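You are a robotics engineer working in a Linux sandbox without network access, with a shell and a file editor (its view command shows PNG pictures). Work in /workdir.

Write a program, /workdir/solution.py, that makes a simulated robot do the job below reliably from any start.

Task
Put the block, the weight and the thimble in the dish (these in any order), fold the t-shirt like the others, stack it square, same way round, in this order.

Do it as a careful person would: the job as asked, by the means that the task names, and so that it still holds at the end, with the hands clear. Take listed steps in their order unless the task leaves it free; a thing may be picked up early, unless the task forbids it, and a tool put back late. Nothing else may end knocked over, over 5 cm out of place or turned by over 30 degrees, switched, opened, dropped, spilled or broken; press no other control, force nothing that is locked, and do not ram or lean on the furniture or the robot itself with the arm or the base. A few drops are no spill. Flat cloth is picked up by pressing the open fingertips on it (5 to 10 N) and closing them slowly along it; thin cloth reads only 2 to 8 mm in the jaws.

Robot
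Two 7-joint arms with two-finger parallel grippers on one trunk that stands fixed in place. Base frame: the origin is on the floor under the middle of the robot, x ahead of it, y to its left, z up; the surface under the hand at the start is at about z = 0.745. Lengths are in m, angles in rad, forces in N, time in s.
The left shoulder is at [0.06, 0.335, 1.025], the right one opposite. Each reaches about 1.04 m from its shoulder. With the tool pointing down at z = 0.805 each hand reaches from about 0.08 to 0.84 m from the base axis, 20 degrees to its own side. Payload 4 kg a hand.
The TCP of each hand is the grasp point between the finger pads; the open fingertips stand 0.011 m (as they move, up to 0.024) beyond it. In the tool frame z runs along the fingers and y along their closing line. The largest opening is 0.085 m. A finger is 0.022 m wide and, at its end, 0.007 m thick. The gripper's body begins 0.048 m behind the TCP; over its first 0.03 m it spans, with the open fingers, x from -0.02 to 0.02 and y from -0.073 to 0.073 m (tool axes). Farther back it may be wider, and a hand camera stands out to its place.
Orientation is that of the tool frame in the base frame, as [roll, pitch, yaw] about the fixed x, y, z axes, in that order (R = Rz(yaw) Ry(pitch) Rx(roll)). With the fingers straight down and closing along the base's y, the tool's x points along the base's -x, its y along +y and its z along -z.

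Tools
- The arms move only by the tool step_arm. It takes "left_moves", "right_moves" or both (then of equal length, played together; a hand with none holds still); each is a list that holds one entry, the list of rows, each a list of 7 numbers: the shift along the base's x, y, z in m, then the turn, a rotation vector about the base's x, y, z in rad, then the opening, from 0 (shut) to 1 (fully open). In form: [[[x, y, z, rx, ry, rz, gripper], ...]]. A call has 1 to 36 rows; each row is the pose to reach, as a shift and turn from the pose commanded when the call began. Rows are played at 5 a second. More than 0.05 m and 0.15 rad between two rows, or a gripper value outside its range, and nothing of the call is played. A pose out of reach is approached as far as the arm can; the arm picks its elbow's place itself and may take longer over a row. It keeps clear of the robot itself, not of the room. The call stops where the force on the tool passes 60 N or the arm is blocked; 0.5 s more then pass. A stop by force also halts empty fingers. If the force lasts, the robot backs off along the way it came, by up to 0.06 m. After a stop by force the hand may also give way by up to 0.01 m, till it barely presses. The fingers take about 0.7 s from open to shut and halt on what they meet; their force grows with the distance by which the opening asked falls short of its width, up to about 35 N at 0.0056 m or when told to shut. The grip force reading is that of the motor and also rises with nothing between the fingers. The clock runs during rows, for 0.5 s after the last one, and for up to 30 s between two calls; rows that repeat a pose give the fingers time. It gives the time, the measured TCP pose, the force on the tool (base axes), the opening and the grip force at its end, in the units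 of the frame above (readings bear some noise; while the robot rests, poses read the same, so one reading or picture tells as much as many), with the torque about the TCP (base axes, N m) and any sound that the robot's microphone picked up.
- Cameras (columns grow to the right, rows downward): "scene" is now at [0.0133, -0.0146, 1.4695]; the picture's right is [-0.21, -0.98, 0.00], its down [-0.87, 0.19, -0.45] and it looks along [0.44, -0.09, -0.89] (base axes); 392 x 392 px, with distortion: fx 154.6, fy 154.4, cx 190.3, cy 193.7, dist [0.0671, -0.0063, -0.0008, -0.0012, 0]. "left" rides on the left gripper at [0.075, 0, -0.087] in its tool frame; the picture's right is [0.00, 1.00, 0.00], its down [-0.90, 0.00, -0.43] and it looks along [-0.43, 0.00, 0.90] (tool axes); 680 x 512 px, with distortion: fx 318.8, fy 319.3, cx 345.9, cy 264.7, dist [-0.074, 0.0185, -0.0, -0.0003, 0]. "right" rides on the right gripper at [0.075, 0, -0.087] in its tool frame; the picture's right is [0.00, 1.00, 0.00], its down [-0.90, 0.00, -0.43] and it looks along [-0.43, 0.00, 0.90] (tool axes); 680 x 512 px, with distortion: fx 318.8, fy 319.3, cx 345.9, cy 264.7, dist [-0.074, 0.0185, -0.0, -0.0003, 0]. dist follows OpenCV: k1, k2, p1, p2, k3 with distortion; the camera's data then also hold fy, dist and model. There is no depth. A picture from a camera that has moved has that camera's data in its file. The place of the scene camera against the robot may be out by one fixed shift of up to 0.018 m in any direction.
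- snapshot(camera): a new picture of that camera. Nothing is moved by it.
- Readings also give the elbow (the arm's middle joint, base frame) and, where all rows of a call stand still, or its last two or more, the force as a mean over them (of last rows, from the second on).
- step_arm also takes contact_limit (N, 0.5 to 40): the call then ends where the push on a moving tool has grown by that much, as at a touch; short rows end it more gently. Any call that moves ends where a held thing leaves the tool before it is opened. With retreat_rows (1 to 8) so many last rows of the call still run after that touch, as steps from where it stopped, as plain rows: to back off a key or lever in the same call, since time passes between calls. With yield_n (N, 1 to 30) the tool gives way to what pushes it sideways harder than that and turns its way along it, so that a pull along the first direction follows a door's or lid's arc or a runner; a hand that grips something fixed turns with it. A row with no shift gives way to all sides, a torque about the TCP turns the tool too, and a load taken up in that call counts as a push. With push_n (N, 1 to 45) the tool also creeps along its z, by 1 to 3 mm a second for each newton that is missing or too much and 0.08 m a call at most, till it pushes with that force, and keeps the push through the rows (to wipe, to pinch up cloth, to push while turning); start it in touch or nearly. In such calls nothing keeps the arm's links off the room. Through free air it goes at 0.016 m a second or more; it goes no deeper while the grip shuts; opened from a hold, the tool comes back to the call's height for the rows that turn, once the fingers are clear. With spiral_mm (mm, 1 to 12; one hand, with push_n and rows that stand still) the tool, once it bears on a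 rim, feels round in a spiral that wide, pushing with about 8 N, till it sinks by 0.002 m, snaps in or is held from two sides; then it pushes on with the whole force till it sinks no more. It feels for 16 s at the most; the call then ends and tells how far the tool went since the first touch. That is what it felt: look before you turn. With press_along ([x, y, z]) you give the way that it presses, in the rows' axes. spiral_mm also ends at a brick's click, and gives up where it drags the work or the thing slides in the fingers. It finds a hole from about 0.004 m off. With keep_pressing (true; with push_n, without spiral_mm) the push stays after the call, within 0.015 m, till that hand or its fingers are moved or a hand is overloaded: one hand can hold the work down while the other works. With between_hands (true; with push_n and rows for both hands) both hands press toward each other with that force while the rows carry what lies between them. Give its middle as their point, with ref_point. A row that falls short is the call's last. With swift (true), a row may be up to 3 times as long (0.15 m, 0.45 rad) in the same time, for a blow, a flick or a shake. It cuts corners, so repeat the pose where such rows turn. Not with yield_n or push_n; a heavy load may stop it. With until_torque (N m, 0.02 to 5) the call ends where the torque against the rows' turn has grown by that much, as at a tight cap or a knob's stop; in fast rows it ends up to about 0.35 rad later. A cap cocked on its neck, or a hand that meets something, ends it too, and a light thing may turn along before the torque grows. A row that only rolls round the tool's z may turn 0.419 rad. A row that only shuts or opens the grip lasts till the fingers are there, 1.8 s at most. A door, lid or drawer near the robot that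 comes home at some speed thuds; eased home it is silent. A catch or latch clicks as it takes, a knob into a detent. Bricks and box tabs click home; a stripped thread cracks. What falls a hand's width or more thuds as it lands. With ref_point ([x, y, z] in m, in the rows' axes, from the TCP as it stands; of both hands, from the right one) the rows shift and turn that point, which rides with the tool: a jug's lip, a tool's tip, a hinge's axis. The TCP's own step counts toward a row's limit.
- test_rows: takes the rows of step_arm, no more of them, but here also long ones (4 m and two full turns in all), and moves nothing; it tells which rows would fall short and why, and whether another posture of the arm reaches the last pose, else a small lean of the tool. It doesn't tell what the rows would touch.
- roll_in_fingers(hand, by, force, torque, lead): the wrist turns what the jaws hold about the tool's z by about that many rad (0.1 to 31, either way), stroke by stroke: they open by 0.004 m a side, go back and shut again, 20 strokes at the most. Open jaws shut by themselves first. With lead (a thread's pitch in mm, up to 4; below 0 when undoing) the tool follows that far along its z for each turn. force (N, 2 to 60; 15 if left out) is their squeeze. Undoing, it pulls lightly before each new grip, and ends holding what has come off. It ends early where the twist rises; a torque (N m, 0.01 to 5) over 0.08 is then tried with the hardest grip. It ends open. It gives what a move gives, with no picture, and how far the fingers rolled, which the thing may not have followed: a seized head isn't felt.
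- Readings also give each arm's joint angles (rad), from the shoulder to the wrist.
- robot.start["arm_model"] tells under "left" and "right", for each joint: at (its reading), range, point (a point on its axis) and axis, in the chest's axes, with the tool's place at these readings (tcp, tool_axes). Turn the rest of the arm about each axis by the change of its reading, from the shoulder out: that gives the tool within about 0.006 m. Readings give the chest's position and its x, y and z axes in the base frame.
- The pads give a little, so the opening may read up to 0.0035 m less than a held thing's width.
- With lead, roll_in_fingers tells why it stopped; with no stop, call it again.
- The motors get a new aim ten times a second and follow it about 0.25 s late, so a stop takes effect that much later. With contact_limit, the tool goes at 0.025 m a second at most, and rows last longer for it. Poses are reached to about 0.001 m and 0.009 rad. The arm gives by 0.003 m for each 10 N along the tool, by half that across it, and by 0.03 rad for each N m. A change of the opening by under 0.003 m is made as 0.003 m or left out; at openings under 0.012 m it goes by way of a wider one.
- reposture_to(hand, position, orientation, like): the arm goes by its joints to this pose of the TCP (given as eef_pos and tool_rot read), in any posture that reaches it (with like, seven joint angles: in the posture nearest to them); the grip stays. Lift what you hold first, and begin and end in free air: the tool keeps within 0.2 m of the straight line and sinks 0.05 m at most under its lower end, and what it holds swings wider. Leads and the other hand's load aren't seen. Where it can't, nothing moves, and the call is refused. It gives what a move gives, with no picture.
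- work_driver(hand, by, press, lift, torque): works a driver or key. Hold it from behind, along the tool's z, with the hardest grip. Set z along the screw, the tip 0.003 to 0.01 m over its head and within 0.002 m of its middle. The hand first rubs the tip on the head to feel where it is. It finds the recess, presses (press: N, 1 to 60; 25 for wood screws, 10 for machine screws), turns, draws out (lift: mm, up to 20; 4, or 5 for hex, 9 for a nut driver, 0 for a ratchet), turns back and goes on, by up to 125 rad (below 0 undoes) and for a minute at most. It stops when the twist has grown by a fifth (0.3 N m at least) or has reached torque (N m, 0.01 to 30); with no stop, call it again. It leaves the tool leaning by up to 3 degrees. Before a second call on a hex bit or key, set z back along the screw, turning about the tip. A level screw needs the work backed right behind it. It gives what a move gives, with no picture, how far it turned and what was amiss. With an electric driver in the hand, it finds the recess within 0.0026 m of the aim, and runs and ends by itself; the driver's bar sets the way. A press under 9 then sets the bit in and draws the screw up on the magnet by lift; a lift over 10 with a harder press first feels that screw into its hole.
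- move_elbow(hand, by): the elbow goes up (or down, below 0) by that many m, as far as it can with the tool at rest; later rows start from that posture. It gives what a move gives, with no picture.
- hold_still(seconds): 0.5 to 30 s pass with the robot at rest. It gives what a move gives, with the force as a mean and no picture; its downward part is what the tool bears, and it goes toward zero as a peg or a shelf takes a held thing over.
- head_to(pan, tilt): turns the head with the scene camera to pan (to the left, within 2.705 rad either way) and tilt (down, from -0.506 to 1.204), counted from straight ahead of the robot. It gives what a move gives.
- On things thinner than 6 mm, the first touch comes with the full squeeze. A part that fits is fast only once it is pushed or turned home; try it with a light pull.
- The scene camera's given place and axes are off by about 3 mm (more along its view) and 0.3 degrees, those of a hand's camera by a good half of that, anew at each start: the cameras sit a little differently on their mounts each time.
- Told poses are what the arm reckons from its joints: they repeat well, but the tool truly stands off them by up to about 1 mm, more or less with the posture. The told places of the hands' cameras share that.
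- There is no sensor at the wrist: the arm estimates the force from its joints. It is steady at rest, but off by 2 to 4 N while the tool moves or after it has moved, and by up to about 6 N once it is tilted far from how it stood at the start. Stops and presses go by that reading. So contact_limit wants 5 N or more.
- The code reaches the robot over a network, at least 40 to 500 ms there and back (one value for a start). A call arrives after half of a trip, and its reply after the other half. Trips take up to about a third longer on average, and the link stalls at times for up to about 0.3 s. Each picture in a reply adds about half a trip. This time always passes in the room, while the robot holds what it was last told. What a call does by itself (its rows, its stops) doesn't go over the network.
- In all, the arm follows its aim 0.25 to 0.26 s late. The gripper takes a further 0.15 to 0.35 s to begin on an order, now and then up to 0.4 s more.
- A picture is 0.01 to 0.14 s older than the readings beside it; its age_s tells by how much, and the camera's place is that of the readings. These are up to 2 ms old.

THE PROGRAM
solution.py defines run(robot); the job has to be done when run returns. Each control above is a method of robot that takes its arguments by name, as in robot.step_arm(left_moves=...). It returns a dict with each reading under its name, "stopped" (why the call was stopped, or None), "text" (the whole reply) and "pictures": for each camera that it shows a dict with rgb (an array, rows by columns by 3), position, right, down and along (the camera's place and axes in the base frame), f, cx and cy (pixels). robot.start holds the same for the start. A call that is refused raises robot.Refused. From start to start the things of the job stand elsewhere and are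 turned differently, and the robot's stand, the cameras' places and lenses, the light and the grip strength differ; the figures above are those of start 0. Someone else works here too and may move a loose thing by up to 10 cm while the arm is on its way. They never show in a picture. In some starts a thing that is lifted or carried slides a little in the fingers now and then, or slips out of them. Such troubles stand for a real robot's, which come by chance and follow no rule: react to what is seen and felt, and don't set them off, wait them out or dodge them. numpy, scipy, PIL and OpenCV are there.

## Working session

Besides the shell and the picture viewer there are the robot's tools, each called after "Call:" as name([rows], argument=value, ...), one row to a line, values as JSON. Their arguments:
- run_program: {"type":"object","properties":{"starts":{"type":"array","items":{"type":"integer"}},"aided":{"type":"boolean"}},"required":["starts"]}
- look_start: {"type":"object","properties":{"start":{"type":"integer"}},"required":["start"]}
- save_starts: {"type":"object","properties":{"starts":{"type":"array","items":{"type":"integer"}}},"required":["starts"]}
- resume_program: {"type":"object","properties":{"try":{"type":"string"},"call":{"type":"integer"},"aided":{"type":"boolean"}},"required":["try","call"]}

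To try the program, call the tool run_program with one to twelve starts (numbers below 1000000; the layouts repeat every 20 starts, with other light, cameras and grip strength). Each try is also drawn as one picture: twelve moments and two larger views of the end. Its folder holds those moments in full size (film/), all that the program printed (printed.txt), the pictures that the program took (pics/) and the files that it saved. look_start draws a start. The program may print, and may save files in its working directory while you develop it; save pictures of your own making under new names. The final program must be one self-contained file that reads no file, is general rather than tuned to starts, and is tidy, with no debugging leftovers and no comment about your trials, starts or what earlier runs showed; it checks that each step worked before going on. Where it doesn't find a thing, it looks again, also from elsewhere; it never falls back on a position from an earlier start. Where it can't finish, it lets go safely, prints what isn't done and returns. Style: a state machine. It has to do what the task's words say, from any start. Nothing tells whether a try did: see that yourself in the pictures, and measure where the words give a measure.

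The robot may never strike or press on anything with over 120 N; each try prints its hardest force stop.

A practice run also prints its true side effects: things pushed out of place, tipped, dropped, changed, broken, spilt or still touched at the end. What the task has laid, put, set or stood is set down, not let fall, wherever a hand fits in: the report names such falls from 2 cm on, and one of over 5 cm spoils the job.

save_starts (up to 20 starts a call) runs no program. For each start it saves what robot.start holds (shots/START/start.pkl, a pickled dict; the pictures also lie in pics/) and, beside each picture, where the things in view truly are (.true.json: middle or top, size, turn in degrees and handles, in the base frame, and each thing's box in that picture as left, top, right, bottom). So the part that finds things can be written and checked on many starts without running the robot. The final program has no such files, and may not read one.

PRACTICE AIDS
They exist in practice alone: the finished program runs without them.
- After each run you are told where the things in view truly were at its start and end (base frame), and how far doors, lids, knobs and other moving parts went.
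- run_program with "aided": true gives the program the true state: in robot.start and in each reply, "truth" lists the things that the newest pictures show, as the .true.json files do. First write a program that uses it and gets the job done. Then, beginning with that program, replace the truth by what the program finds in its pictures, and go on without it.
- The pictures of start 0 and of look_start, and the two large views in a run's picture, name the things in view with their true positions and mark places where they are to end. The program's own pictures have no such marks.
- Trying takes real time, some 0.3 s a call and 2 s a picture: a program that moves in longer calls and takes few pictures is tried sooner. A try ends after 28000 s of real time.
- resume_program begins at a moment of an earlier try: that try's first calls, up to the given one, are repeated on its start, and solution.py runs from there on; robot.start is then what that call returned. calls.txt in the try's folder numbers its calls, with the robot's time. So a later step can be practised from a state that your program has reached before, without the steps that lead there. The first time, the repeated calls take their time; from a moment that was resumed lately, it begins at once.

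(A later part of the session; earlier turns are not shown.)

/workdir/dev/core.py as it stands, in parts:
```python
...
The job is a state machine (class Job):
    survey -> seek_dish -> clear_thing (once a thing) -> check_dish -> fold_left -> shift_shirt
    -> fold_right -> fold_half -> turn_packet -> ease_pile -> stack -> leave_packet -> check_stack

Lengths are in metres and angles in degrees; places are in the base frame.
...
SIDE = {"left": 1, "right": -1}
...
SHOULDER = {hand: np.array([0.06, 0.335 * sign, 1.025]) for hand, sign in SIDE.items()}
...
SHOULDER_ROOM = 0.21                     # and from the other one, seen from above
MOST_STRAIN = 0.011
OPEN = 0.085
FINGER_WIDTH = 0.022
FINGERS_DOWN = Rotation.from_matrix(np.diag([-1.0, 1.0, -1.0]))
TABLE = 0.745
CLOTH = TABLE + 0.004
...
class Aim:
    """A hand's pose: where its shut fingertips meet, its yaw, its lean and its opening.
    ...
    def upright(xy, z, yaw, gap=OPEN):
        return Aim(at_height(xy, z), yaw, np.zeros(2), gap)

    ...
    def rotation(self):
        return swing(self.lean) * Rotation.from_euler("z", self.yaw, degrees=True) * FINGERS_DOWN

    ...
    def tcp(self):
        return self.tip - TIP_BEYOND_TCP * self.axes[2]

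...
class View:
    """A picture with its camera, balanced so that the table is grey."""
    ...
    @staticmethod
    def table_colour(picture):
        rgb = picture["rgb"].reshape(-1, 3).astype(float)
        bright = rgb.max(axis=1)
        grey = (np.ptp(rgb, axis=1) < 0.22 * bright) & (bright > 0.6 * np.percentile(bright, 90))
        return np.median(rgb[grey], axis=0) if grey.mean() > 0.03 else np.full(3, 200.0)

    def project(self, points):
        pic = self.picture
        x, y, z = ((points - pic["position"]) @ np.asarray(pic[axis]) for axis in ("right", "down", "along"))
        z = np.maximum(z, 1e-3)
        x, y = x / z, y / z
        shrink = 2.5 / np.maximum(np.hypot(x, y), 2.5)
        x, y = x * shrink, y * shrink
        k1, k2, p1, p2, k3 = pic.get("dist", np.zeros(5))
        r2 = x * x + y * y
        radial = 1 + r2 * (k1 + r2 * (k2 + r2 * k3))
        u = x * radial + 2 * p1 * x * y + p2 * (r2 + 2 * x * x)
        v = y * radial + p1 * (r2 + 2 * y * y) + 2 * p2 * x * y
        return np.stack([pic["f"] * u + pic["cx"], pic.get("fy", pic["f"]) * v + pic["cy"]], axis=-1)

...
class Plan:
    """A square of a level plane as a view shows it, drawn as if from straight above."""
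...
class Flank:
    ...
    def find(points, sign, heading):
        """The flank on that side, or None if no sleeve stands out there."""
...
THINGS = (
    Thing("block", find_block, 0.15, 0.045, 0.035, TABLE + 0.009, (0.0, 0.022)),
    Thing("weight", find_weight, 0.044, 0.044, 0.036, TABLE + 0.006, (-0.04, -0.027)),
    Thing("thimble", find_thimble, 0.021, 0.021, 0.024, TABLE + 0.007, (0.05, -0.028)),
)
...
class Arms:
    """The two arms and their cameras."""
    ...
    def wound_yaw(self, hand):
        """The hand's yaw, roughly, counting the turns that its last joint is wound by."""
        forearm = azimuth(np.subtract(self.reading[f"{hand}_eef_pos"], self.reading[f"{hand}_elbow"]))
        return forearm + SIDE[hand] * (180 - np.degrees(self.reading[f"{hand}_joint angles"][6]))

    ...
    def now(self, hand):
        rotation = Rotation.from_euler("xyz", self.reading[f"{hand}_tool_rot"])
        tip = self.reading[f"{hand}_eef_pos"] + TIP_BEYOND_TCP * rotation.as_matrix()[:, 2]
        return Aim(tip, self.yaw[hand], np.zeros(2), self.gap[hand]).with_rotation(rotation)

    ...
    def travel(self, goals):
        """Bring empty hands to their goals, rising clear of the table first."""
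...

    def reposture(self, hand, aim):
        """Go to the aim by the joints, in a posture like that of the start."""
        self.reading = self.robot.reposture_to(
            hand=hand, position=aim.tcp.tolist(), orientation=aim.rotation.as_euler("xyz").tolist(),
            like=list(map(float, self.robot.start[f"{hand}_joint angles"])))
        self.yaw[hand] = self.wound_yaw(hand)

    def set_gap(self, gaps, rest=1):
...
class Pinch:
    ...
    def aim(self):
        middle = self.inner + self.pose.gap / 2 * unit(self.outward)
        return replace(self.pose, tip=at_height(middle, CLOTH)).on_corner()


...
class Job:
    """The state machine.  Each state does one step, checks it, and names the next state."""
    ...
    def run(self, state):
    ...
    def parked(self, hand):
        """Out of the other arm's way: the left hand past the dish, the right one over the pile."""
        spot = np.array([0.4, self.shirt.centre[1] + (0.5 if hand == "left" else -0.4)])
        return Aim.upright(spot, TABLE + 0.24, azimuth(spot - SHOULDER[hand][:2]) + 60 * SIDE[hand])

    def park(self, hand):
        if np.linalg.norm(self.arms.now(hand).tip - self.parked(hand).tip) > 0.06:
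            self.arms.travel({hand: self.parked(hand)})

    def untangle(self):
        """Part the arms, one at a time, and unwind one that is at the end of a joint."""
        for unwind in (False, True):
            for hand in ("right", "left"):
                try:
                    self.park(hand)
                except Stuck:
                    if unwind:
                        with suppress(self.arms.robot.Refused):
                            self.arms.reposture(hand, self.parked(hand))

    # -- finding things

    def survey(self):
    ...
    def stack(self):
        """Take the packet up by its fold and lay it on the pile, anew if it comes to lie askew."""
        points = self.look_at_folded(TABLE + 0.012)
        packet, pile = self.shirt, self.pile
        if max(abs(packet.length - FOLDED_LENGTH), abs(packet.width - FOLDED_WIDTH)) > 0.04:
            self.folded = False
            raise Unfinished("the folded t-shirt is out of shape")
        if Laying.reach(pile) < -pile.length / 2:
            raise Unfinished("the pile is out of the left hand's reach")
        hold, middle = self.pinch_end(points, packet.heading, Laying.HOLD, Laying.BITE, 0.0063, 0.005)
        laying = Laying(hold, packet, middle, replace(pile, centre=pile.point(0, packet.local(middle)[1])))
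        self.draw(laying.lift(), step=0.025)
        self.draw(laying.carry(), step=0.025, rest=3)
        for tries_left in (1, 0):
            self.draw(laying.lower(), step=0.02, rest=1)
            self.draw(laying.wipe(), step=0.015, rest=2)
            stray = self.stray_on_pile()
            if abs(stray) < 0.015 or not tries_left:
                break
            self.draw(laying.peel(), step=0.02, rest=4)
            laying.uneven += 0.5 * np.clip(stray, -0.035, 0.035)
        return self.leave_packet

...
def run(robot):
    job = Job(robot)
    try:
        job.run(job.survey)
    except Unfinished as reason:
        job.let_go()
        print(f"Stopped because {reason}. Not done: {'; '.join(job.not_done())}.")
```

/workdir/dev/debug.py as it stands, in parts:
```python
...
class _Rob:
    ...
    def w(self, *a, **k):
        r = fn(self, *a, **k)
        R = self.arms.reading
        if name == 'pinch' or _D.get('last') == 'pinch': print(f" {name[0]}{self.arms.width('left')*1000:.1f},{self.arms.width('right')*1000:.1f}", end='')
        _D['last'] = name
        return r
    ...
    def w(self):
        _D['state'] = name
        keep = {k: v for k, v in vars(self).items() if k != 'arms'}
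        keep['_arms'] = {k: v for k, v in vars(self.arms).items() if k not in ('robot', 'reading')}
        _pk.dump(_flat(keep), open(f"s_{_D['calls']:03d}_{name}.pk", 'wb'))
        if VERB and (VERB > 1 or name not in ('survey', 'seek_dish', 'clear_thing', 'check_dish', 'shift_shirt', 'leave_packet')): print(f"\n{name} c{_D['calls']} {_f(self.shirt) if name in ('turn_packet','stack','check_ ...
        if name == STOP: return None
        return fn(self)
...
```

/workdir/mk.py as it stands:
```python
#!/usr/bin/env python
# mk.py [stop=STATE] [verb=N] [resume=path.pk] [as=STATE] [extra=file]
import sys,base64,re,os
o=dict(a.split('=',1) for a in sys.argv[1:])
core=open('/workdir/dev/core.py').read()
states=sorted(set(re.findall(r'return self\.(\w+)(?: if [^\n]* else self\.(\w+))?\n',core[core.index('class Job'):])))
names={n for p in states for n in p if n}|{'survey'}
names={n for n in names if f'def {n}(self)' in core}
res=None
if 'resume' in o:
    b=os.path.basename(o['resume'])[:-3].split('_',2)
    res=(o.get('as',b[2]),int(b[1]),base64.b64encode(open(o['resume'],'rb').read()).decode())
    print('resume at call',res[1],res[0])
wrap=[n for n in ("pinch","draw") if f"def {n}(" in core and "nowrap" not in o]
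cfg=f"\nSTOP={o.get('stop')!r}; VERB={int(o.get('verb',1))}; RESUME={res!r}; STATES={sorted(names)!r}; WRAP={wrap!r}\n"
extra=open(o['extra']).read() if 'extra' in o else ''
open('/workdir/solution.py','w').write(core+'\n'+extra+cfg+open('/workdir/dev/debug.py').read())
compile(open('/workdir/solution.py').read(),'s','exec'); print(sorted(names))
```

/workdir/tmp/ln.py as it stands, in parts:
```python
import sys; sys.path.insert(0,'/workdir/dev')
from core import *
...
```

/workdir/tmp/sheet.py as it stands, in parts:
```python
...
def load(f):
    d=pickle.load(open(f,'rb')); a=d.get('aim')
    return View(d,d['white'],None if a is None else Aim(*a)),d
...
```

```bash
cd /workdir; python - <<'E'
import pickle,glob,numpy as np
np.set_printoptions(precision=2,suppress=True,linewidth=200)
fs=sorted(glob.glob('shots/*/start.pkl'),key=lambda f:int(f.split('/')[1]))
L=[];R=[];N=[];P=[]
for f in fs:
    s=pickle.load(open(f,'rb'))
    L.append(s['left_joint angles']);R.append(s['right_joint angles']);N.append(int(f.split('/')[1]));P.append([*s['left_eef_pos'],*s['right_eef_pos']])
L,R,N,P=map(np.array,(L,R,N,P))
print(len(N)); print('L',L.min(0),L.max(0)); print('P',P.min(0),P.max(0))
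fam=(R[:,1]>0)*2+(R[:,6]>0)
for k in set(fam): print(k,(fam==k).sum(),R[fam==k].min(0),R[fam==k].max(0),N[fam==k][:40])
E
```

```text
104
L [-0.61  0.21 -1.43  0.65 -0.05  1.19  2.2 ] [0.88 0.86 0.14 1.57 0.83 1.72 2.77]
P [ 0.37 -0.03  0.98  0.42 -0.55  0.98] [ 0.55  0.31  1.09  0.56 -0.15  1.08]
1 3 [ 2.03 -0.69  1.32  1.61  0.64  1.6   2.41] [ 2.14 -0.65  1.43  1.68  0.66  1.64  2.43] [3010 3014 5028]
2 35 [-0.04  0.21  0.62  1.25 -0.63  1.25 -2.72] [ 0.78  0.7   1.34  1.66 -0.17  1.54 -2.38] [   1    7    8   15   21   27   30   34   41   50  208 3001 3003 3007 3008 5001 5003 5007 5008 5014 5021 5027 5030 5040 5041 5047 5048 5050 5054 5061 5068 5070 5081 5088 5094]
3 66 [-0.85  0.29 -1.52  1.33  0.21  1.26  2.32] [-0.01  0.74 -0.62  1.62  0.7   1.58  2.67] [   0    2    3    4    5    6    9   10   11   12   13   14   16   17   18   19   39   70  126  316  423 3000 3002 3005 3006 3012 3018 5000 5002 5004 5005 5006 5009 5010 5011 5012 5013 5015 5016
 5017]
```

```bash
cd /workdir; python - <<'E'
p='dev/core.py'; s=open(p).read()
def rep(a,b):
    global s
    assert s.count(a)==1,(a,s.count(a))
    s=s.replace(a,b)
rep('''    survey -> seek_dish -> clear_thing (once a thing) -> check_dish -> fold_left -> shift_shirt
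    -> fold_right -> fold_half -> turn_packet -> ease_pile -> stack -> leave_packet -> check_stack
''','''    ready_arms -> survey -> seek_dish -> clear_thing (once a thing) -> check_dish
    -> fold_left -> shift_shirt -> fold_right -> fold_half
    -> turn_packet -> ease_pile -> stack -> leave_packet -> check_stack
''')
rep('''MOST_STRAIN = 0.011
''','''MOST_STRAIN = 0.011
PLAIN_POSTURE = [-0.3, 0.5, -0.8, 1.45, 0.35, 1.35, 2.5]     # joint angles (rad) with room to all sides
''')
rep('''    def reposture(self, hand, aim):
        """Go to the aim by the joints, in a posture like that of the start."""
        self.reading = self.robot.reposture_to(
            hand=hand, position=aim.tcp.tolist(), orientation=aim.rotation.as_euler("xyz").tolist(),
            like=list(map(float, self.robot.start[f"{hand}_joint angles"])))
        self.yaw[hand] = self.wound_yaw(hand)
''','''    def bent_backward(self, hand):
        """Whether the shoulder or the wrist is bent the other way, which soon brings a joint to its end."""
        angles = self.reading[f"{hand}_joint angles"]
        return min(angles[1], angles[5]) < 0

    def reposture(self, hand, aim):
        """Go to the aim by the joints, into the plain posture, if there is a way."""
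        with suppress(self.robot.Refused):
            self.reading = self.robot.reposture_to(hand=hand, position=aim.tcp.tolist(), like=PLAIN_POSTURE,
                                                   orientation=aim.rotation.as_euler("xyz").tolist())
            self.yaw[hand] = self.wound_yaw(hand)
''')
rep('''        """Part the arms, one at a time, and unwind one that is at the end of a joint."""
        for unwind in (False, True):
            for hand in ("right", "left"):
                try:
                    self.park(hand)
                except Stuck:
                    if unwind:
                        with suppress(self.arms.robot.Refused):
                            self.arms.reposture(hand, self.parked(hand))

    # -- finding things
''','''        """Part the arms, one at a time, and bring each back into the plain posture."""
        for hand in ("right", "left", "right"):
            with suppress(Stuck):
                self.park(hand)
        for hand in ("right", "left"):
            self.arms.reposture(hand, self.parked(hand))

    def ready_arms(self):
        """Turn over an arm that is bent backward: where it stands, or else in front of its shoulder."""
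        arms = self.arms
        for hand, sign in SIDE.items():
            if arms.bent_backward(hand):
                arms.reposture(hand, arms.now(hand))
            if arms.bent_backward(hand):
                arms.travel({hand: Aim.upright((0.38, SHOULDER[hand][1]), TABLE + 0.28, 30 * sign)})
                arms.reposture(hand, arms.now(hand))
        return self.survey

    # -- finding things
''')
rep("job.run(job.survey)","job.run(job.ready_arms)")
open(p,'w').write(s)
E
cat dev/debug.py
```

```text
# ================= development harness
import pickle as _pk, time as _tm, base64 as _b64, traceback as _tb
np.set_printoptions(precision=3, suppress=True, linewidth=200)
_D = dict(n=0, calls=0, t0=_tm.time(), state='', truth=None)
def _f(p):
    return None if p is None else f"({p.centre[0]:.3f},{p.centre[1]:.3f} h{p.heading:.1f} {p.length:.3f}x{p.width:.3f})"
class _Rob:
    def __init__(s, r): s._r = r; s.start = r.start; s.Refused = r.Refused
    def __getattr__(s, k):
        fn = getattr(s._r, k)
        def call(**kw):
            _D['calls'] += 1
            r = fn(**kw)
            if 'left_eef_pos' in r:
                with open('log.txt', 'a') as _o: print(_D['calls'], _D['state'], *(f"{h[0]} {np.round(r[h+'_eef_pos'],3)} q{np.round(r[h+'_joint angles'],2)} w{r[h+'_grip_width']*1000:.1f} F{np.round(r[h+'_contact_force'])}" for h in SIDE), str(r.get('stopped') or '')[:40], file=_o)
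            if r.get('truth') is not None: _D['truth'] = r['truth']
            if r.get('stopped') and 'left the tool' not in r['stopped'] and ('changed by as' not in r['stopped'] or VERB > 1): print(f"   c{_D['calls']} stop: {r['stopped'][:70]}")
            return r
        return call
_view = Arms.view
def _v(self, camera):
    v = _view(self, camera)
    aim = self.now(camera) if camera in SIDE else None
    d = dict(v.picture); d['white'] = self.white[camera]; d['truth'] = _D['truth']; d['call'] = _D['calls']
    d['aim'] = None if aim is None else (aim.tip, aim.yaw, aim.lean, self.width(camera))
    _pk.dump(d, open(f"v{_D['n']:02d}_{_D['state']}_{camera}.pkl", 'wb')); _D['n'] += 1
    return v
Arms.view = _v
_play = Arms.play
def _p(self, plans, options):
    ok = _play(self, plans, options)
    if VERB > 1 or (not ok and not self.reading['stopped'] and _D.setdefault('txt', 0) < 2):
        print(f"   c{_D['calls']} ok={ok}", *(f"{h[0]} {self.now(h).tip} want {p[-1].tip} y{p[-1].yaw:.0f} l{p[-1].lean.round()} w{self.width(h):.4f} F{np.round(self.reading[h+'_contact_force'])} el{np.array(self.reading[h+'_elbow'])} q{np.round(self.reading[h+'_joint angles'],2)}" for h, p in plans.items()))
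        if not ok and not self.reading['stopped'] and _D.setdefault('txt', 0) < 2: _D['txt'] += 1; print([l[-160:] for l in self.reading['text'].splitlines() if 'row' in l])
    return ok
Arms.play = _p
def _wrap(name):
    fn = getattr(Job, name)
    def w(self, *a, **k):
        r = fn(self, *a, **k)
        R = self.arms.reading
        if name == 'pinch' or _D.get('last') == 'pinch': print(f" {name[0]}{self.arms.width('left')*1000:.1f},{self.arms.width('right')*1000:.1f}", end='')
        _D['last'] = name
        return r
    w.__name__ = name
    setattr(Job, name, w)
_slant = Job.stray_on_pile
def _sl(self):
    r = _slant(self)
    t = next((o for o in _D['truth'] or [] if o['name'] == 'yellow t-shirt'), None)
    print(f" stray {r*1000:.0f}" + (f" neck{(self.pile.local(np.array(t['neck'][:2]))*1000).round()}" if t else ''), end='')
    return r
Job.stray_on_pile = _sl
for _n in WRAP: _wrap(_n)
def _state(name):
    fn = getattr(Job, name)
    def w(self):
        _D['state'] = name
        keep = {k: v for k, v in vars(self).items() if k != 'arms'}
        keep['_arms'] = {k: v for k, v in vars(self.arms).items() if k not in ('robot', 'reading')}
        _pk.dump(_flat(keep), open(f"s_{_D['calls']:03d}_{name}.pk", 'wb'))
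        if VERB and (VERB > 1 or name not in ('survey', 'seek_dish', 'clear_thing', 'check_dish', 'shift_shirt', 'leave_packet')): print(f"\n{name} c{_D['calls']} {_f(self.shirt) if name in ('turn_packet','stack','check_stack') else ''}" + (f" dish{_f(self.dish)} pile{_f(self.pile)}" if VERB > 1 else ''), end='', flush=True)
        if name == STOP: return None
        return fn(self)
    w.__name__ = name
    setattr(Job, name, w)
def _flat(o):
    if isinstance(o, Thing): return ('Thing', o.name)
    if hasattr(o, '__dataclass_fields__'): return ('DC', type(o).__name__, {k: _flat(v) for k, v in vars(o).items()})
    if isinstance(o, dict): return {_flat(k): _flat(v) for k, v in o.items()}
    if isinstance(o, list): return [_flat(v) for v in o]
    return o
def _unflat(o):
    if isinstance(o, tuple) and o and isinstance(o[0], str) and o[0] == 'Thing': return next(t for t in THINGS if t.name == o[1])
    if isinstance(o, tuple) and o and isinstance(o[0], str) and o[0] == 'DC': return globals()[o[1]](**_unflat(o[2]))
    if isinstance(o, dict): return {_unflat(k): _unflat(v) for k, v in o.items()}
    if isinstance(o, list): return [_unflat(v) for v in o]
    return o
for _n in STATES: _state(_n)
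_run = run
def run(robot):
    robot = _Rob(robot)
    if RESUME:
        name, calls, blob = RESUME
        _D['calls'] = calls
        init = Job.__init__
        def ini(self, r):
            r.start.setdefault('pictures', {})
            init(self, r)
            keep = _unflat(_pk.loads(_b64.b64decode(blob)))
            vars(self.arms).update(keep.pop('_arms')); vars(self).update(keep)
        Job.__init__ = ini
        jr = Job.run
        Job.run = lambda self, state: jr(self, getattr(self, name))
    _run(robot)
    print(f"end c{_D['calls']} real={_tm.time()-_D['t0']:.0f}")
```

```bash
cd /workdir; sed -i "s/|{'survey'}/|{'survey','ready_arms'}/" mk.py; cat > dev/x6.py <<'E'
_rp = Arms.reposture
def _rp2(self, hand, aim):
    q0 = np.round(self.reading[hand + '_joint angles'], 2); t0 = self.reading['time_s']
    _rp(self, hand, aim)
    print('\nreposture', hand, q0, '->', np.round(self.reading[hand + '_joint angles'], 2), 'yaw', round(self.yaw[hand]), round(self.now(hand).yaw), np.round(self.now(hand).tip, 3), self.reading['stopped'], round(self.reading['time_s'] - t0, 1))
Arms.reposture = _rp2
_sd = Job.seek_dish
def _sd2(self):
    self.untangle()
    return _sd(self)
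_sd2.__name__ = 'seek_dish'
Job.seek_dish = _sd2
E
./mk.py verb=1 stop=shift_shirt extra=dev/x6.py; python tmp/end.py 040 3000:.424,-.479,-98 3001:.392,-.597,-80 3002:.361,-.462,-93 3003:.428,-.522,-64 3005:.489,-.449,-65 3006:.34,-.43,-91 3007:.501,-.568,-102 3008:.458,-.605,-84 3012:.537,-.447,-80 3018:.504,-.464,-81
```

```text
['check_dish', 'check_stack', 'clear_thing', 'ease_pile', 'fold_half', 'fold_left', 'fold_right', 'leave_packet', 'ready_arms', 'seek_dish', 'shift_shirt', 'stack', 'survey', 'turn_packet']
3000 near,right,far,left mm [ 2. -2. -8.  0.] collar 0.015
3001 near,right,far,left mm [-6. -4. -2. -3.] collar 0.001
3002 near,right,far,left mm [-4. -2. -1. -1.] collar -0.003
3003 near,right,far,left mm [ 9. -6. -8. -1.] collar 0.019
3005 near,right,far,left mm [-5. -4. -4. -5.] collar -0.006
3006 near,right,far,left mm [-6.  5.  2.  2.] collar -0.012
3007 near,right,far,left mm [-10.   7.  -0.  -1.] collar -0.012
3008 near,right,far,left mm [-6. -0.  2.  2.] collar -0.008
3012 near,right,far,left mm [-2.  2.  0.  6.] collar -0.007
3018 near,right,far,left mm [-1.  2. -8.  2.] collar -0.004
```

Call:
run_program(starts=[3010,3014,5028], aided=true)

```text
start 3010: the program ran to its end; ended at 132 s after 76 calls; force stops 0; side effects: none; picture: runs/046_start3010/film.png
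truly, at the start (base frame, m): block middle [0.477, -0.167, 0.766], turned -87.0 degrees; dish top [0.497, 0.123, 0.749], turned -90.0 degrees; weight middle [0.607, -0.257, 0.765], turned 90.0 degrees; thimble middle [0.587, -0.077, 0.761], turned 90.0 degrees; yellow t-shirt middle [0.618, -0.167, 0.747], its own corners (two of the hem, then the upper outer ends) [[0.387, -0.333, 0.747], [0.387, 0.0, 0.747], [0.733, 0.086, 0.748], [0.733, -0.419, 0.748]], the middle of its top edge [0.821, -0.167, 0.747], 100% lying open; dish middle [0.497, 0.123, 0.755], turned -90.0 degrees; folded yellow t-shirt middle [0.595, -0.56, 0.776], turned -108.0 degrees; folded yellow t-shirt middle [0.604, -0.558, 0.755], turned -111.0 degrees
truly, at the end (base frame, m): block middle [0.489, 0.144, 0.766], turned 180.0 degrees; dish top [0.497, 0.123, 0.749], turned -90.0 degrees; weight middle [0.458, 0.092, 0.767], turned 78.0 degrees; thimble middle [0.545, 0.09, 0.761], turned 90.0 degrees; yellow t-shirt middle [0.616, -0.2, 0.749], its own corners (two of the hem, then the upper outer ends) [[0.385, -0.331, 0.747], [0.387, -0.151, 0.764], [0.722, -0.234, 0.763], [0.733, -0.417, 0.747]], the middle of its top edge [0.819, -0.164, 0.747], 77% lying open; dish middle [0.497, 0.123, 0.755], turned -90.0 degrees; folded yellow t-shirt middle [0.604, -0.558, 0.755], turned -111.0 degrees; folded yellow t-shirt middle [0.595, -0.56, 0.776], turned -108.0 degrees

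ready_arms c0 
reposture right [ 2.14 -0.66  1.43  1.65  0.65  1.6   2.41] -> [-0.68  0.26 -0.89  1.6   0.21  1.38  2.91] yaw 1 0 [ 0.437 -0.324  1.04 ] None 8.1

reposture right [-0.88  0.32 -0.36  1.62  0.12  1.23  2.  ] -> [-0.84  0.31 -0.3   1.62  0.09  1.22  2.02] yaw -93 -95 [ 0.401 -0.57   0.985] None 1.0

reposture left [-0.35  0.14 -0.36  1.85  0.05  1.16  2.05] -> [-0.33  0.14 -0.37  1.85  0.06  1.16  2.05] yaw 58 59 [0.4   0.33  0.985] None 0.9
clear_thing: the weight slipped out of the fingers

fold_left c63  p4.2,3.4 d3.4,3.4end c76 real=180

start 3014: the program ran to its end; ended at 113 s after 64 calls; force stops 0; side effects: none; picture: runs/046_start3014/film.png
truly, at the start (base frame, m): block middle [0.477, -0.167, 0.766], turned -87.0 degrees; dish top [0.497, 0.123, 0.749], turned -90.0 degrees; weight middle [0.61, -0.254, 0.765], turned 89.0 degrees; thimble middle [0.587, -0.077, 0.761], turned 90.0 degrees; yellow t-shirt middle [0.618, -0.167, 0.747], its own corners (two of the hem, then the upper outer ends) [[0.387, -0.333, 0.747], [0.387, 0.0, 0.747], [0.733, 0.086, 0.748], [0.733, -0.419, 0.748]], the middle of its top edge [0.821, -0.167, 0.747], 100% lying open; dish middle [0.497, 0.123, 0.755], turned -90.0 degrees; folded yellow t-shirt middle [0.581, -0.546, 0.776], turned -94.0 degrees; folded yellow t-shirt middle [0.591, -0.547, 0.755], turned -97.0 degrees
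truly, at the end (base frame, m): block middle [0.49, 0.146, 0.766], turned -180.0 degrees; dish top [0.497, 0.123, 0.749], turned -90.0 degrees; weight middle [0.457, 0.099, 0.767], turned 85.0 degrees; thimble middle [0.542, 0.09, 0.761], turned 90.0 degrees; yellow t-shirt middle [0.616, -0.198, 0.75], its own corners (two of the hem, then the upper outer ends) [[0.384, -0.33, 0.747], [0.388, -0.146, 0.763], [0.731, -0.219, 0.761], [0.731, -0.418, 0.747]], the middle of its top edge [0.819, -0.166, 0.747], 78% lying open; dish middle [0.497, 0.123, 0.755], turned -90.0 degrees; folded yellow t-shirt middle [0.591, -0.547, 0.755], turned -97.0 degrees; folded yellow t-shirt middle [0.581, -0.546, 0.776], turned -94.0 degrees

ready_arms c0 
reposture right [ 2.14 -0.65  1.42  1.61  0.64  1.63  2.43] -> [-0.68  0.26 -0.89  1.56  0.2   1.42  2.92] yaw 1 0 [ 0.437 -0.325  1.053] None 8.0

reposture right [-0.88  0.32 -0.36  1.62  0.12  1.23  1.99] -> [-0.84  0.31 -0.31  1.63  0.1   1.22  2.  ] yaw -93 -94 [ 0.4   -0.568  0.986] None 1.1

reposture left [-0.09  0.13 -0.08  1.85  0.01  1.17  2.1 ] -> [-0.3   0.14 -0.34  1.84  0.05  1.17  2.06] yaw 58 59 [0.4   0.332 0.985] None 1.5

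fold_left c51  p4.8,5.3 d4.3,3.6end c64 real=157

start 5028: the program ran to its end; ended at 134 s after 64 calls; force stops 0; side effects: none; picture: runs/046_start5028/film.png
truly, at the start (base frame, m): block middle [0.427, -0.217, 0.766], turned -87.0 degrees; dish top [0.447, 0.073, 0.749], turned -90.0 degrees; weight middle [0.55, -0.308, 0.765], turned 91.0 degrees; thimble middle [0.537, -0.127, 0.761], turned 90.0 degrees; yellow t-shirt middle [0.568, -0.217, 0.747], its own corners (two of the hem, then the upper outer ends) [[0.337, -0.383, 0.747], [0.337, -0.05, 0.747], [0.683, 0.036, 0.748], [0.683, -0.469, 0.748]], the middle of its top edge [0.771, -0.217, 0.747], 100% lying open; dish middle [0.447, 0.073, 0.755], turned -90.0 degrees; folded yellow t-shirt middle [0.458, -0.605, 0.776], turned -84.0 degrees; folded yellow t-shirt middle [0.47, -0.596, 0.755], turned -86.0 degrees
truly, at the end (base frame, m): block middle [0.443, 0.096, 0.766], turned -180.0 degrees; dish top [0.447, 0.073, 0.749], turned -90.0 degrees; weight middle [0.405, 0.05, 0.767], turned 92.0 degrees; thimble middle [0.496, 0.041, 0.761], turned 91.0 degrees; yellow t-shirt middle [0.566, -0.248, 0.749], its own corners (two of the hem, then the upper outer ends) [[0.335, -0.379, 0.747], [0.337, -0.197, 0.764], [0.667, -0.284, 0.76], [0.682, -0.466, 0.747]], the middle of its top edge [0.769, -0.214, 0.747], 76% lying open; dish middle [0.447, 0.073, 0.755], turned -90.0 degrees; folded yellow t-shirt middle [0.47, -0.596, 0.755], turned -86.0 degrees; folded yellow t-shirt middle [0.458, -0.605, 0.776], turned -84.0 degrees

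ready_arms c0 
reposture right [ 2.03 -0.69  1.32  1.68  0.66  1.64  2.42] -> [-0.79  0.21 -0.9   1.63  0.17  1.39  3.02] yaw 1 0 [ 0.416 -0.35   1.047] None 8.2

reposture right [-0.97  0.38 -0.38  1.53  0.15  1.25  1.96] -> [-0.88  0.37 -0.25  1.54  0.1   1.25  2.01] yaw -99 -100 [ 0.4   -0.617  0.985] None 1.5

reposture left [ 0.21  0.12  0.1   1.85 -0.01  1.17  2.13] -> [-0.28  0.16 -0.48  1.83  0.08  1.17  2.02] yaw 50 51 [0.4   0.283 0.985] None 2.8

fold_left c51  p4.3,4.7 d4.0,4.7end c64 real=161
```

View /workdir/tmp/a.png

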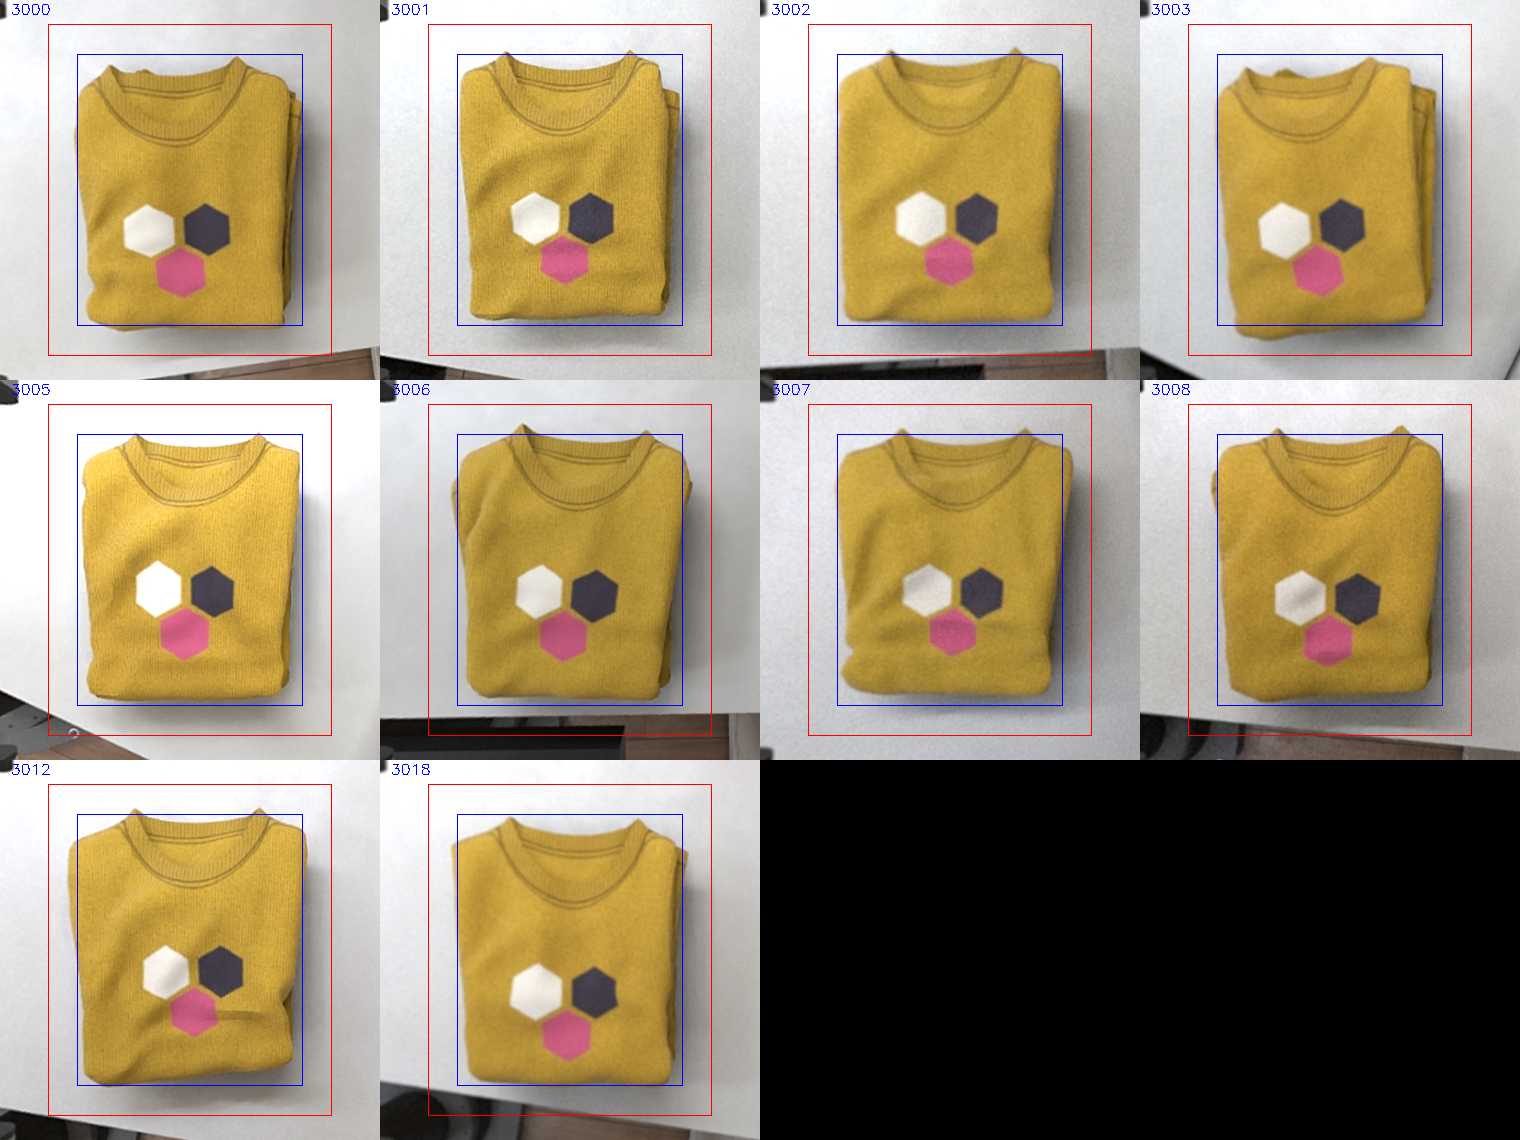

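```bash
cd /workdir; python - <<'E'
p='dev/core.py'; s=open(p).read()
def rep(a,b):
    global s
    assert s.count(a)==1,(a,s.count(a))
    s=s.replace(a,b)
rep('''        for tries_left in (1, 0):
''','''        for tolerance in (0.015, 0.021, np.inf):
''')
rep('''            if abs(stray) < 0.015 or not tries_left:
''','''            if abs(stray) < tolerance:
''')
open(p,'w').write(s)
E
cp dev/core.py solution.py
ls tmp/*.py; python - <<'E'
import json
print(json.dumps(json.load(open('/workdir/shots/5000/pics/000_right.true.json')))[:1500])
E
```

```text
tmp/bias.py
tmp/cat.py
tmp/chk.py
tmp/col.py
tmp/dish.py
tmp/drops.py
tmp/end.py
tmp/fin.py
tmp/geo.py
tmp/hang.py
tmp/held.py
tmp/kin.py
tmp/lay.py
tmp/ln.py
tmp/mont.py
tmp/ov.py
tmp/pk.py
tmp/pre.py
tmp/pv.py
tmp/q.py
tmp/raw.py
tmp/sheet.py
tmp/sl.py
tmp/sl2.py
tmp/st.py
tmp/strips.py
tmp/t1.py
tmp/t2.py
tmp/tr.py
tmp/w.py
tmp/w1.py
{"time_s": 0.0, "things": [{"name": "block", "centre": [0.377, -0.117, 0.766], "size": [0.15, 0.045, 0.035], "yaw": -87.0, "tilt": 0, "foot_top_z": [0.748, 0.783], "box": [429, 70, 601, 135]}, {"name": "dish", "top": [0.397, 0.173, 0.749], "size": [0.12, 0.2], "yaw": -90.0}, {"name": "weight", "centre": [0.507, -0.207, 0.765], "size": [0.044, 0.044, 0.036], "yaw": 90.0, "tilt": 0, "foot_top_z": [0.747, 0.783], "box": [387, 207, 426, 246]}, {"name": "thimble", "centre": [0.487, -0.025, 0.761], "size": [0.021, 0.021, 0.024], "yaw": 93.0, "tilt": 0, "foot_top_z": [0.749, 0.773], "box": [551, 201, 579, 222]}, {"name": "yellow t-shirt", "centre": [0.518, -0.117, 0.747], "corners": [[0.287, 0.05, 0.747], [0.287, -0.283, 0.747], [0.633, -0.369, 0.748], [0.633, 0.136, 0.748]], "top_z": 0.752, "own_corners": [[0.287, -0.283, 0.747], [0.287, 0.05, 0.747], [0.633, 0.136, 0.748], [0.633, -0.369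, 0.748]], "lies_open": 1.0, "neck": [0.721, -0.117, 0.747], "box": [271, -7, 696, 373]}, {"name": "dish", "centre": [0.397, 0.173, 0.755], "size": [0.13, 0.21, 0.02], "yaw": -90.0, "tilt": 0, "foot_top_z": [0.745, 0.765], "box": [661, 131, 700, 228]}, {"name": "folded yellow t-shirt", "centre": [0.424, -0.479, 0.776], "size": [0.189, 0.229, 0.021], "yaw": -98.0, "tilt": 0, "foot_top_z": [0.766, 0.787], "box": [30, 11, 238, 260]}, {"name": "folded yellow t-shirt", "centre": [0.434, -0.482, 0.755], "size": [0.189, 0.229, 0.021], "yaw": -100.0, "tilt": 0, "foot_top_z": [0.743, 0.767], "box": [206, 54
```

```bash
cd /workdir; cat > tmp/all.py <<'E'
import sys,pickle,glob,json,numpy as np,cv2
sys.path.insert(0,'/workdir/dev')
from core import *
from collections import Counter
class R: pass
miss=Counter(); tot=Counter()
for f in sorted(glob.glob('shots/*/start.pkl'),key=lambda f:int(f.split('/')[1])):
    n=f.split('/')[1]; s=pickle.load(open(f,'rb')); r=R(); r.start=s; a=Arms(r)
    views={c:View(s['pictures'][c],a.white[c],a.now(c) if c in SIDE else None) for c in ('scene',*SIDE)}
    T={}
    for c in views:
        for t in json.load(open(f'shots/{n}/pics/000_{c}.true.json'))['things']:
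            if 'centre' in t: T.setdefault(t['name'],t)
    plans=[Plan(v,(0.6,0),CLOTH,0.8,0.005) for v in views.values()]
    cloth=cv2.blur(np.any([p.cloth for p in plans],axis=0).astype(np.float32),(81,81))
    c=plans[0].xy[cloth>0.97*cloth.max()].mean(axis=0); e=np.linalg.norm(c-T['yellow t-shirt']['centre'][:2])
    out=[]
    if cloth.max()<0.6 or e>0.09: out.append(f'shirt {cloth.max():.2f} {e:.3f}')
    for h in SIDE:
        for th in THINGS:
            if th.name not in T: continue
            p=np.array(T[th.name]['centre'])
            pl=Plan(views[h],p[:2],p[2],th.length/2+0.02)
            if pl.seen.mean()<0.999: continue
            d=np.linalg.norm(p-views[h].picture['position'])
            if d>0.47: continue
            tot[th.name]+=1
            es=[np.linalg.norm(q.centre-p[:2]) for q in th.find(views[h],p[:2])]
            if not es or min(es)>0.012: miss[th.name]+=1; out.append(f'{h} {th.name} d{d:.2f} {np.round(es,3)}')
    if out: print(n,out,[a.white[h].round() for h in SIDE])
print(miss,tot)
E
python tmp/all.py
```

```text
126 ['left thimble d0.36 []'] [array([200., 200., 200.]), array([160., 162., 154.])]
5047 ['left block d0.38 []'] [array([200., 200., 200.]), array([159., 155., 152.])]
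Counter({'thimble': 1, 'block': 1}) Counter({'thimble': 144, 'weight': 90, 'block': 69})
```

```bash
cd /workdir; cat > tmp/wh.py <<'E'
import sys,pickle,glob,json,numpy as np,cv2
sys.path.insert(0,'/workdir/dev')
from core import *
ims=[];W=[]
for f in sorted(glob.glob('shots/*/start.pkl'),key=lambda f:int(f.split('/')[1])):
    n=f.split('/')[1]; s=pickle.load(open(f,'rb'))
    for c in ('scene','left','right'):
        p=s['pictures'][c]; w=View.table_colour(p)
        rgb=p['rgb'].reshape(-1,3).astype(float); b=rgb.max(1); g=(np.ptp(rgb,axis=1)<0.22*b)&(b>0.6*np.percentile(b,90))
        W.append((w/w.max(),w.max()))
        if g.mean()<0.15:
            print(n,c,w,round(g.mean(),3))
            if c!='scene': ims.append(cv2.putText(cv2.resize(p['rgb'],(340,256)),n+c,(5,20),0,0.7,(255,0,0),2))
print(np.percentile([w for w,_ in W],[0,1,5,50,100],axis=0), np.percentile([w for _,w in W],[0,5,50,95,100]))
ims=ims[:12]
while len(ims)%4: ims.append(ims[0]*0)
cv2.imwrite('tmp/a.png',np.vstack([np.hstack(ims[i:i+4]) for i in range(0,len(ims),4)])[...,::-1])
E
python tmp/wh.py
```

```text
126 left [200. 200. 200.] 0.001
423 scene [155. 136. 124.] 0.046
5020 right [200. 200. 200.] 0.027
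5047 left [200. 200. 200.] 0.025
[[0.9106383  0.87741935 0.8       ]
 [0.96918081 0.90752723 0.81091393]
 [0.98865633 0.91875    0.83380829]
 [1.         0.96666667 0.90957447]
 [1.         1.         1.        ]] [123. 140. 171. 213. 254.]
```

View /workdir/tmp/a.png

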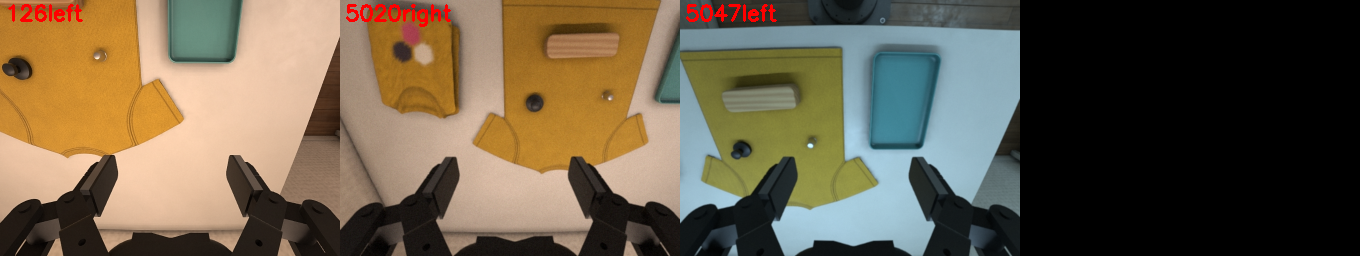

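```bash
cd /workdir; python - <<'E'
p='dev/core.py'; s=open(p).read()
a=s.index('    def table_colour(picture):'); b=s.index('    def project(self, points):')
s=s[:a]+'''    def table_colour(picture):
        """The table is the palest large surface; whatever tint it has is that of the light and the camera."""
        rgb = picture["rgb"].reshape(-1, 3) + 0.1
        pale = rgb.min(axis=1)
        shade = rgb / np.median(rgb[pale >= np.percentile(pale, 90)], axis=0)
        bright = shade.max(axis=1)
        return np.median(rgb[(np.ptp(shade, axis=1) < 0.15 * bright) & (bright > 0.55)], axis=0)

'''+s[b:]
open(p,'w').write(s)
E
cat > tmp/wh.py <<'E'
import sys,pickle,glob,json,numpy as np,cv2
sys.path.insert(0,'/workdir/dev')
import core, core_040
ims=[];W=[]
for f in sorted(glob.glob('shots/*/start.pkl'),key=lambda f:int(f.split('/')[1])):
    n=f.split('/')[1]; s=pickle.load(open(f,'rb'))
    for c in ('scene','left','right'):
        p=s['pictures'][c]; w=core.View.table_colour(p); o=core_040.View.table_colour(p)
        r=w/o
        W.append(w/w.max())
        if np.abs(r/r.mean()-1).max()>0.015 or abs(r.mean()-1)>0.05: print(n,c,w.round(),o)
print(np.percentile(W,[0,1,5,50,100],axis=0))
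E
python tmp/wh.py; python tmp/all.py
```

```text
8 scene [158. 143. 128.] [164. 150. 137.]
126 left [232. 194. 165.] [200. 200. 200.]
423 scene [171. 145. 124.] [155. 136. 124.]
5012 scene [165. 147. 135.] [178. 159. 145.]
5019 scene [162. 152. 132.] [171. 162. 142.]
5020 right [183. 158. 138.] [200. 200. 200.]
5026 scene [149. 135. 117.] [160. 147. 132.]
5041 scene [148. 150. 144.] [156. 156. 146.]
5047 left [145. 177. 191.] [200. 200. 200.]
5048 scene [179. 161. 143.] [193. 176. 155.]
[[0.75928833 0.83627747 0.71133132]
 [0.96437976 0.89169307 0.78670502]
 [0.98659458 0.91369725 0.82384001]
 [1.         0.96553903 0.90837504]
 [1.         1.         1.        ]]
Counter() Counter({'thimble': 144, 'weight': 90, 'block': 69})
```

```bash
cd /workdir; cp dev/core.py solution.py; cp dev/core.py dev/core_047.py; cat > tmp/ex.py <<'E'
import sys,pickle,glob,json,numpy as np,cv2
sys.path.insert(0,'/workdir/dev')
import core
rows=[]
for f in sorted(glob.glob('shots/5???/start.pkl')):
    n=f.split('/')[1]; s=pickle.load(open(f,'rb'))
    for c in ('left','right'):
        p=s['pictures'][c]; w=core.View.table_colour(p); g=p['rgb'].astype(np.float32)/w.astype(np.float32)
        tab=cv2.erode(((np.ptp(g,axis=2)<0.2)&(g.min(2)>0.6)).astype(np.uint8),np.ones((9,9)))>0
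        y=g.mean(2); noise=np.std((y-cv2.GaussianBlur(y,(0,0),2))[tab])
        b=cv2.GaussianBlur(g[...,2],(0,0),0.5); gr=np.hypot(cv2.Sobel(b,-1,1,0),cv2.Sobel(b,-1,0,1))/8
        cl=(np.minimum(g[...,0],g[...,1])-g[...,2])/(g.max(2)+.02)>0.4
        rows.append((int(n),c,w[2]/w[0],w.max(),noise,np.percentile(gr,99.7),(p['rgb'].max(2)>=254).mean()))
for k,name in enumerate(('b/r','level','noise','sharp','clip'),2):
    r=sorted(rows,key=lambda r:r[k]); print(name,[(a[0],a[1][0],round(float(a[k]),3)) for a in r[:3]+r[-3:]])
E
python tmp/ex.py
```

```text
b/r [(5020, 'r', 0.754), (5029, 'l', 0.827), (5070, 'r', 0.833), (5080, 'l', 1.025), (5032, 'l', 1.026), (5047, 'l', 1.317)]
level [(5021, 'r', 138.1), (5017, 'l', 139.1), (5007, 'r', 143.1), (5027, 'l', 224.1), (5038, 'r', 230.1), (5014, 'l', 255.1)]
noise [(5003, 'l', 0.004), (5013, 'r', 0.004), (5032, 'l', 0.004), (5020, 'r', 0.014), (5087, 'r', 0.015), (5035, 'r', 0.016)]
sharp [(5000, 'l', 0.21), (5006, 'l', 0.216), (5015, 'l', 0.219), (5050, 'r', 0.379), (5004, 'r', 0.397), (5010, 'r', 0.429)]
clip [(5000, 'l', 0.0), (5000, 'r', 0.0), (5001, 'l', 0.0), (5010, 'r', 0.042), (5038, 'r', 0.067), (5014, 'l', 0.425)]
```

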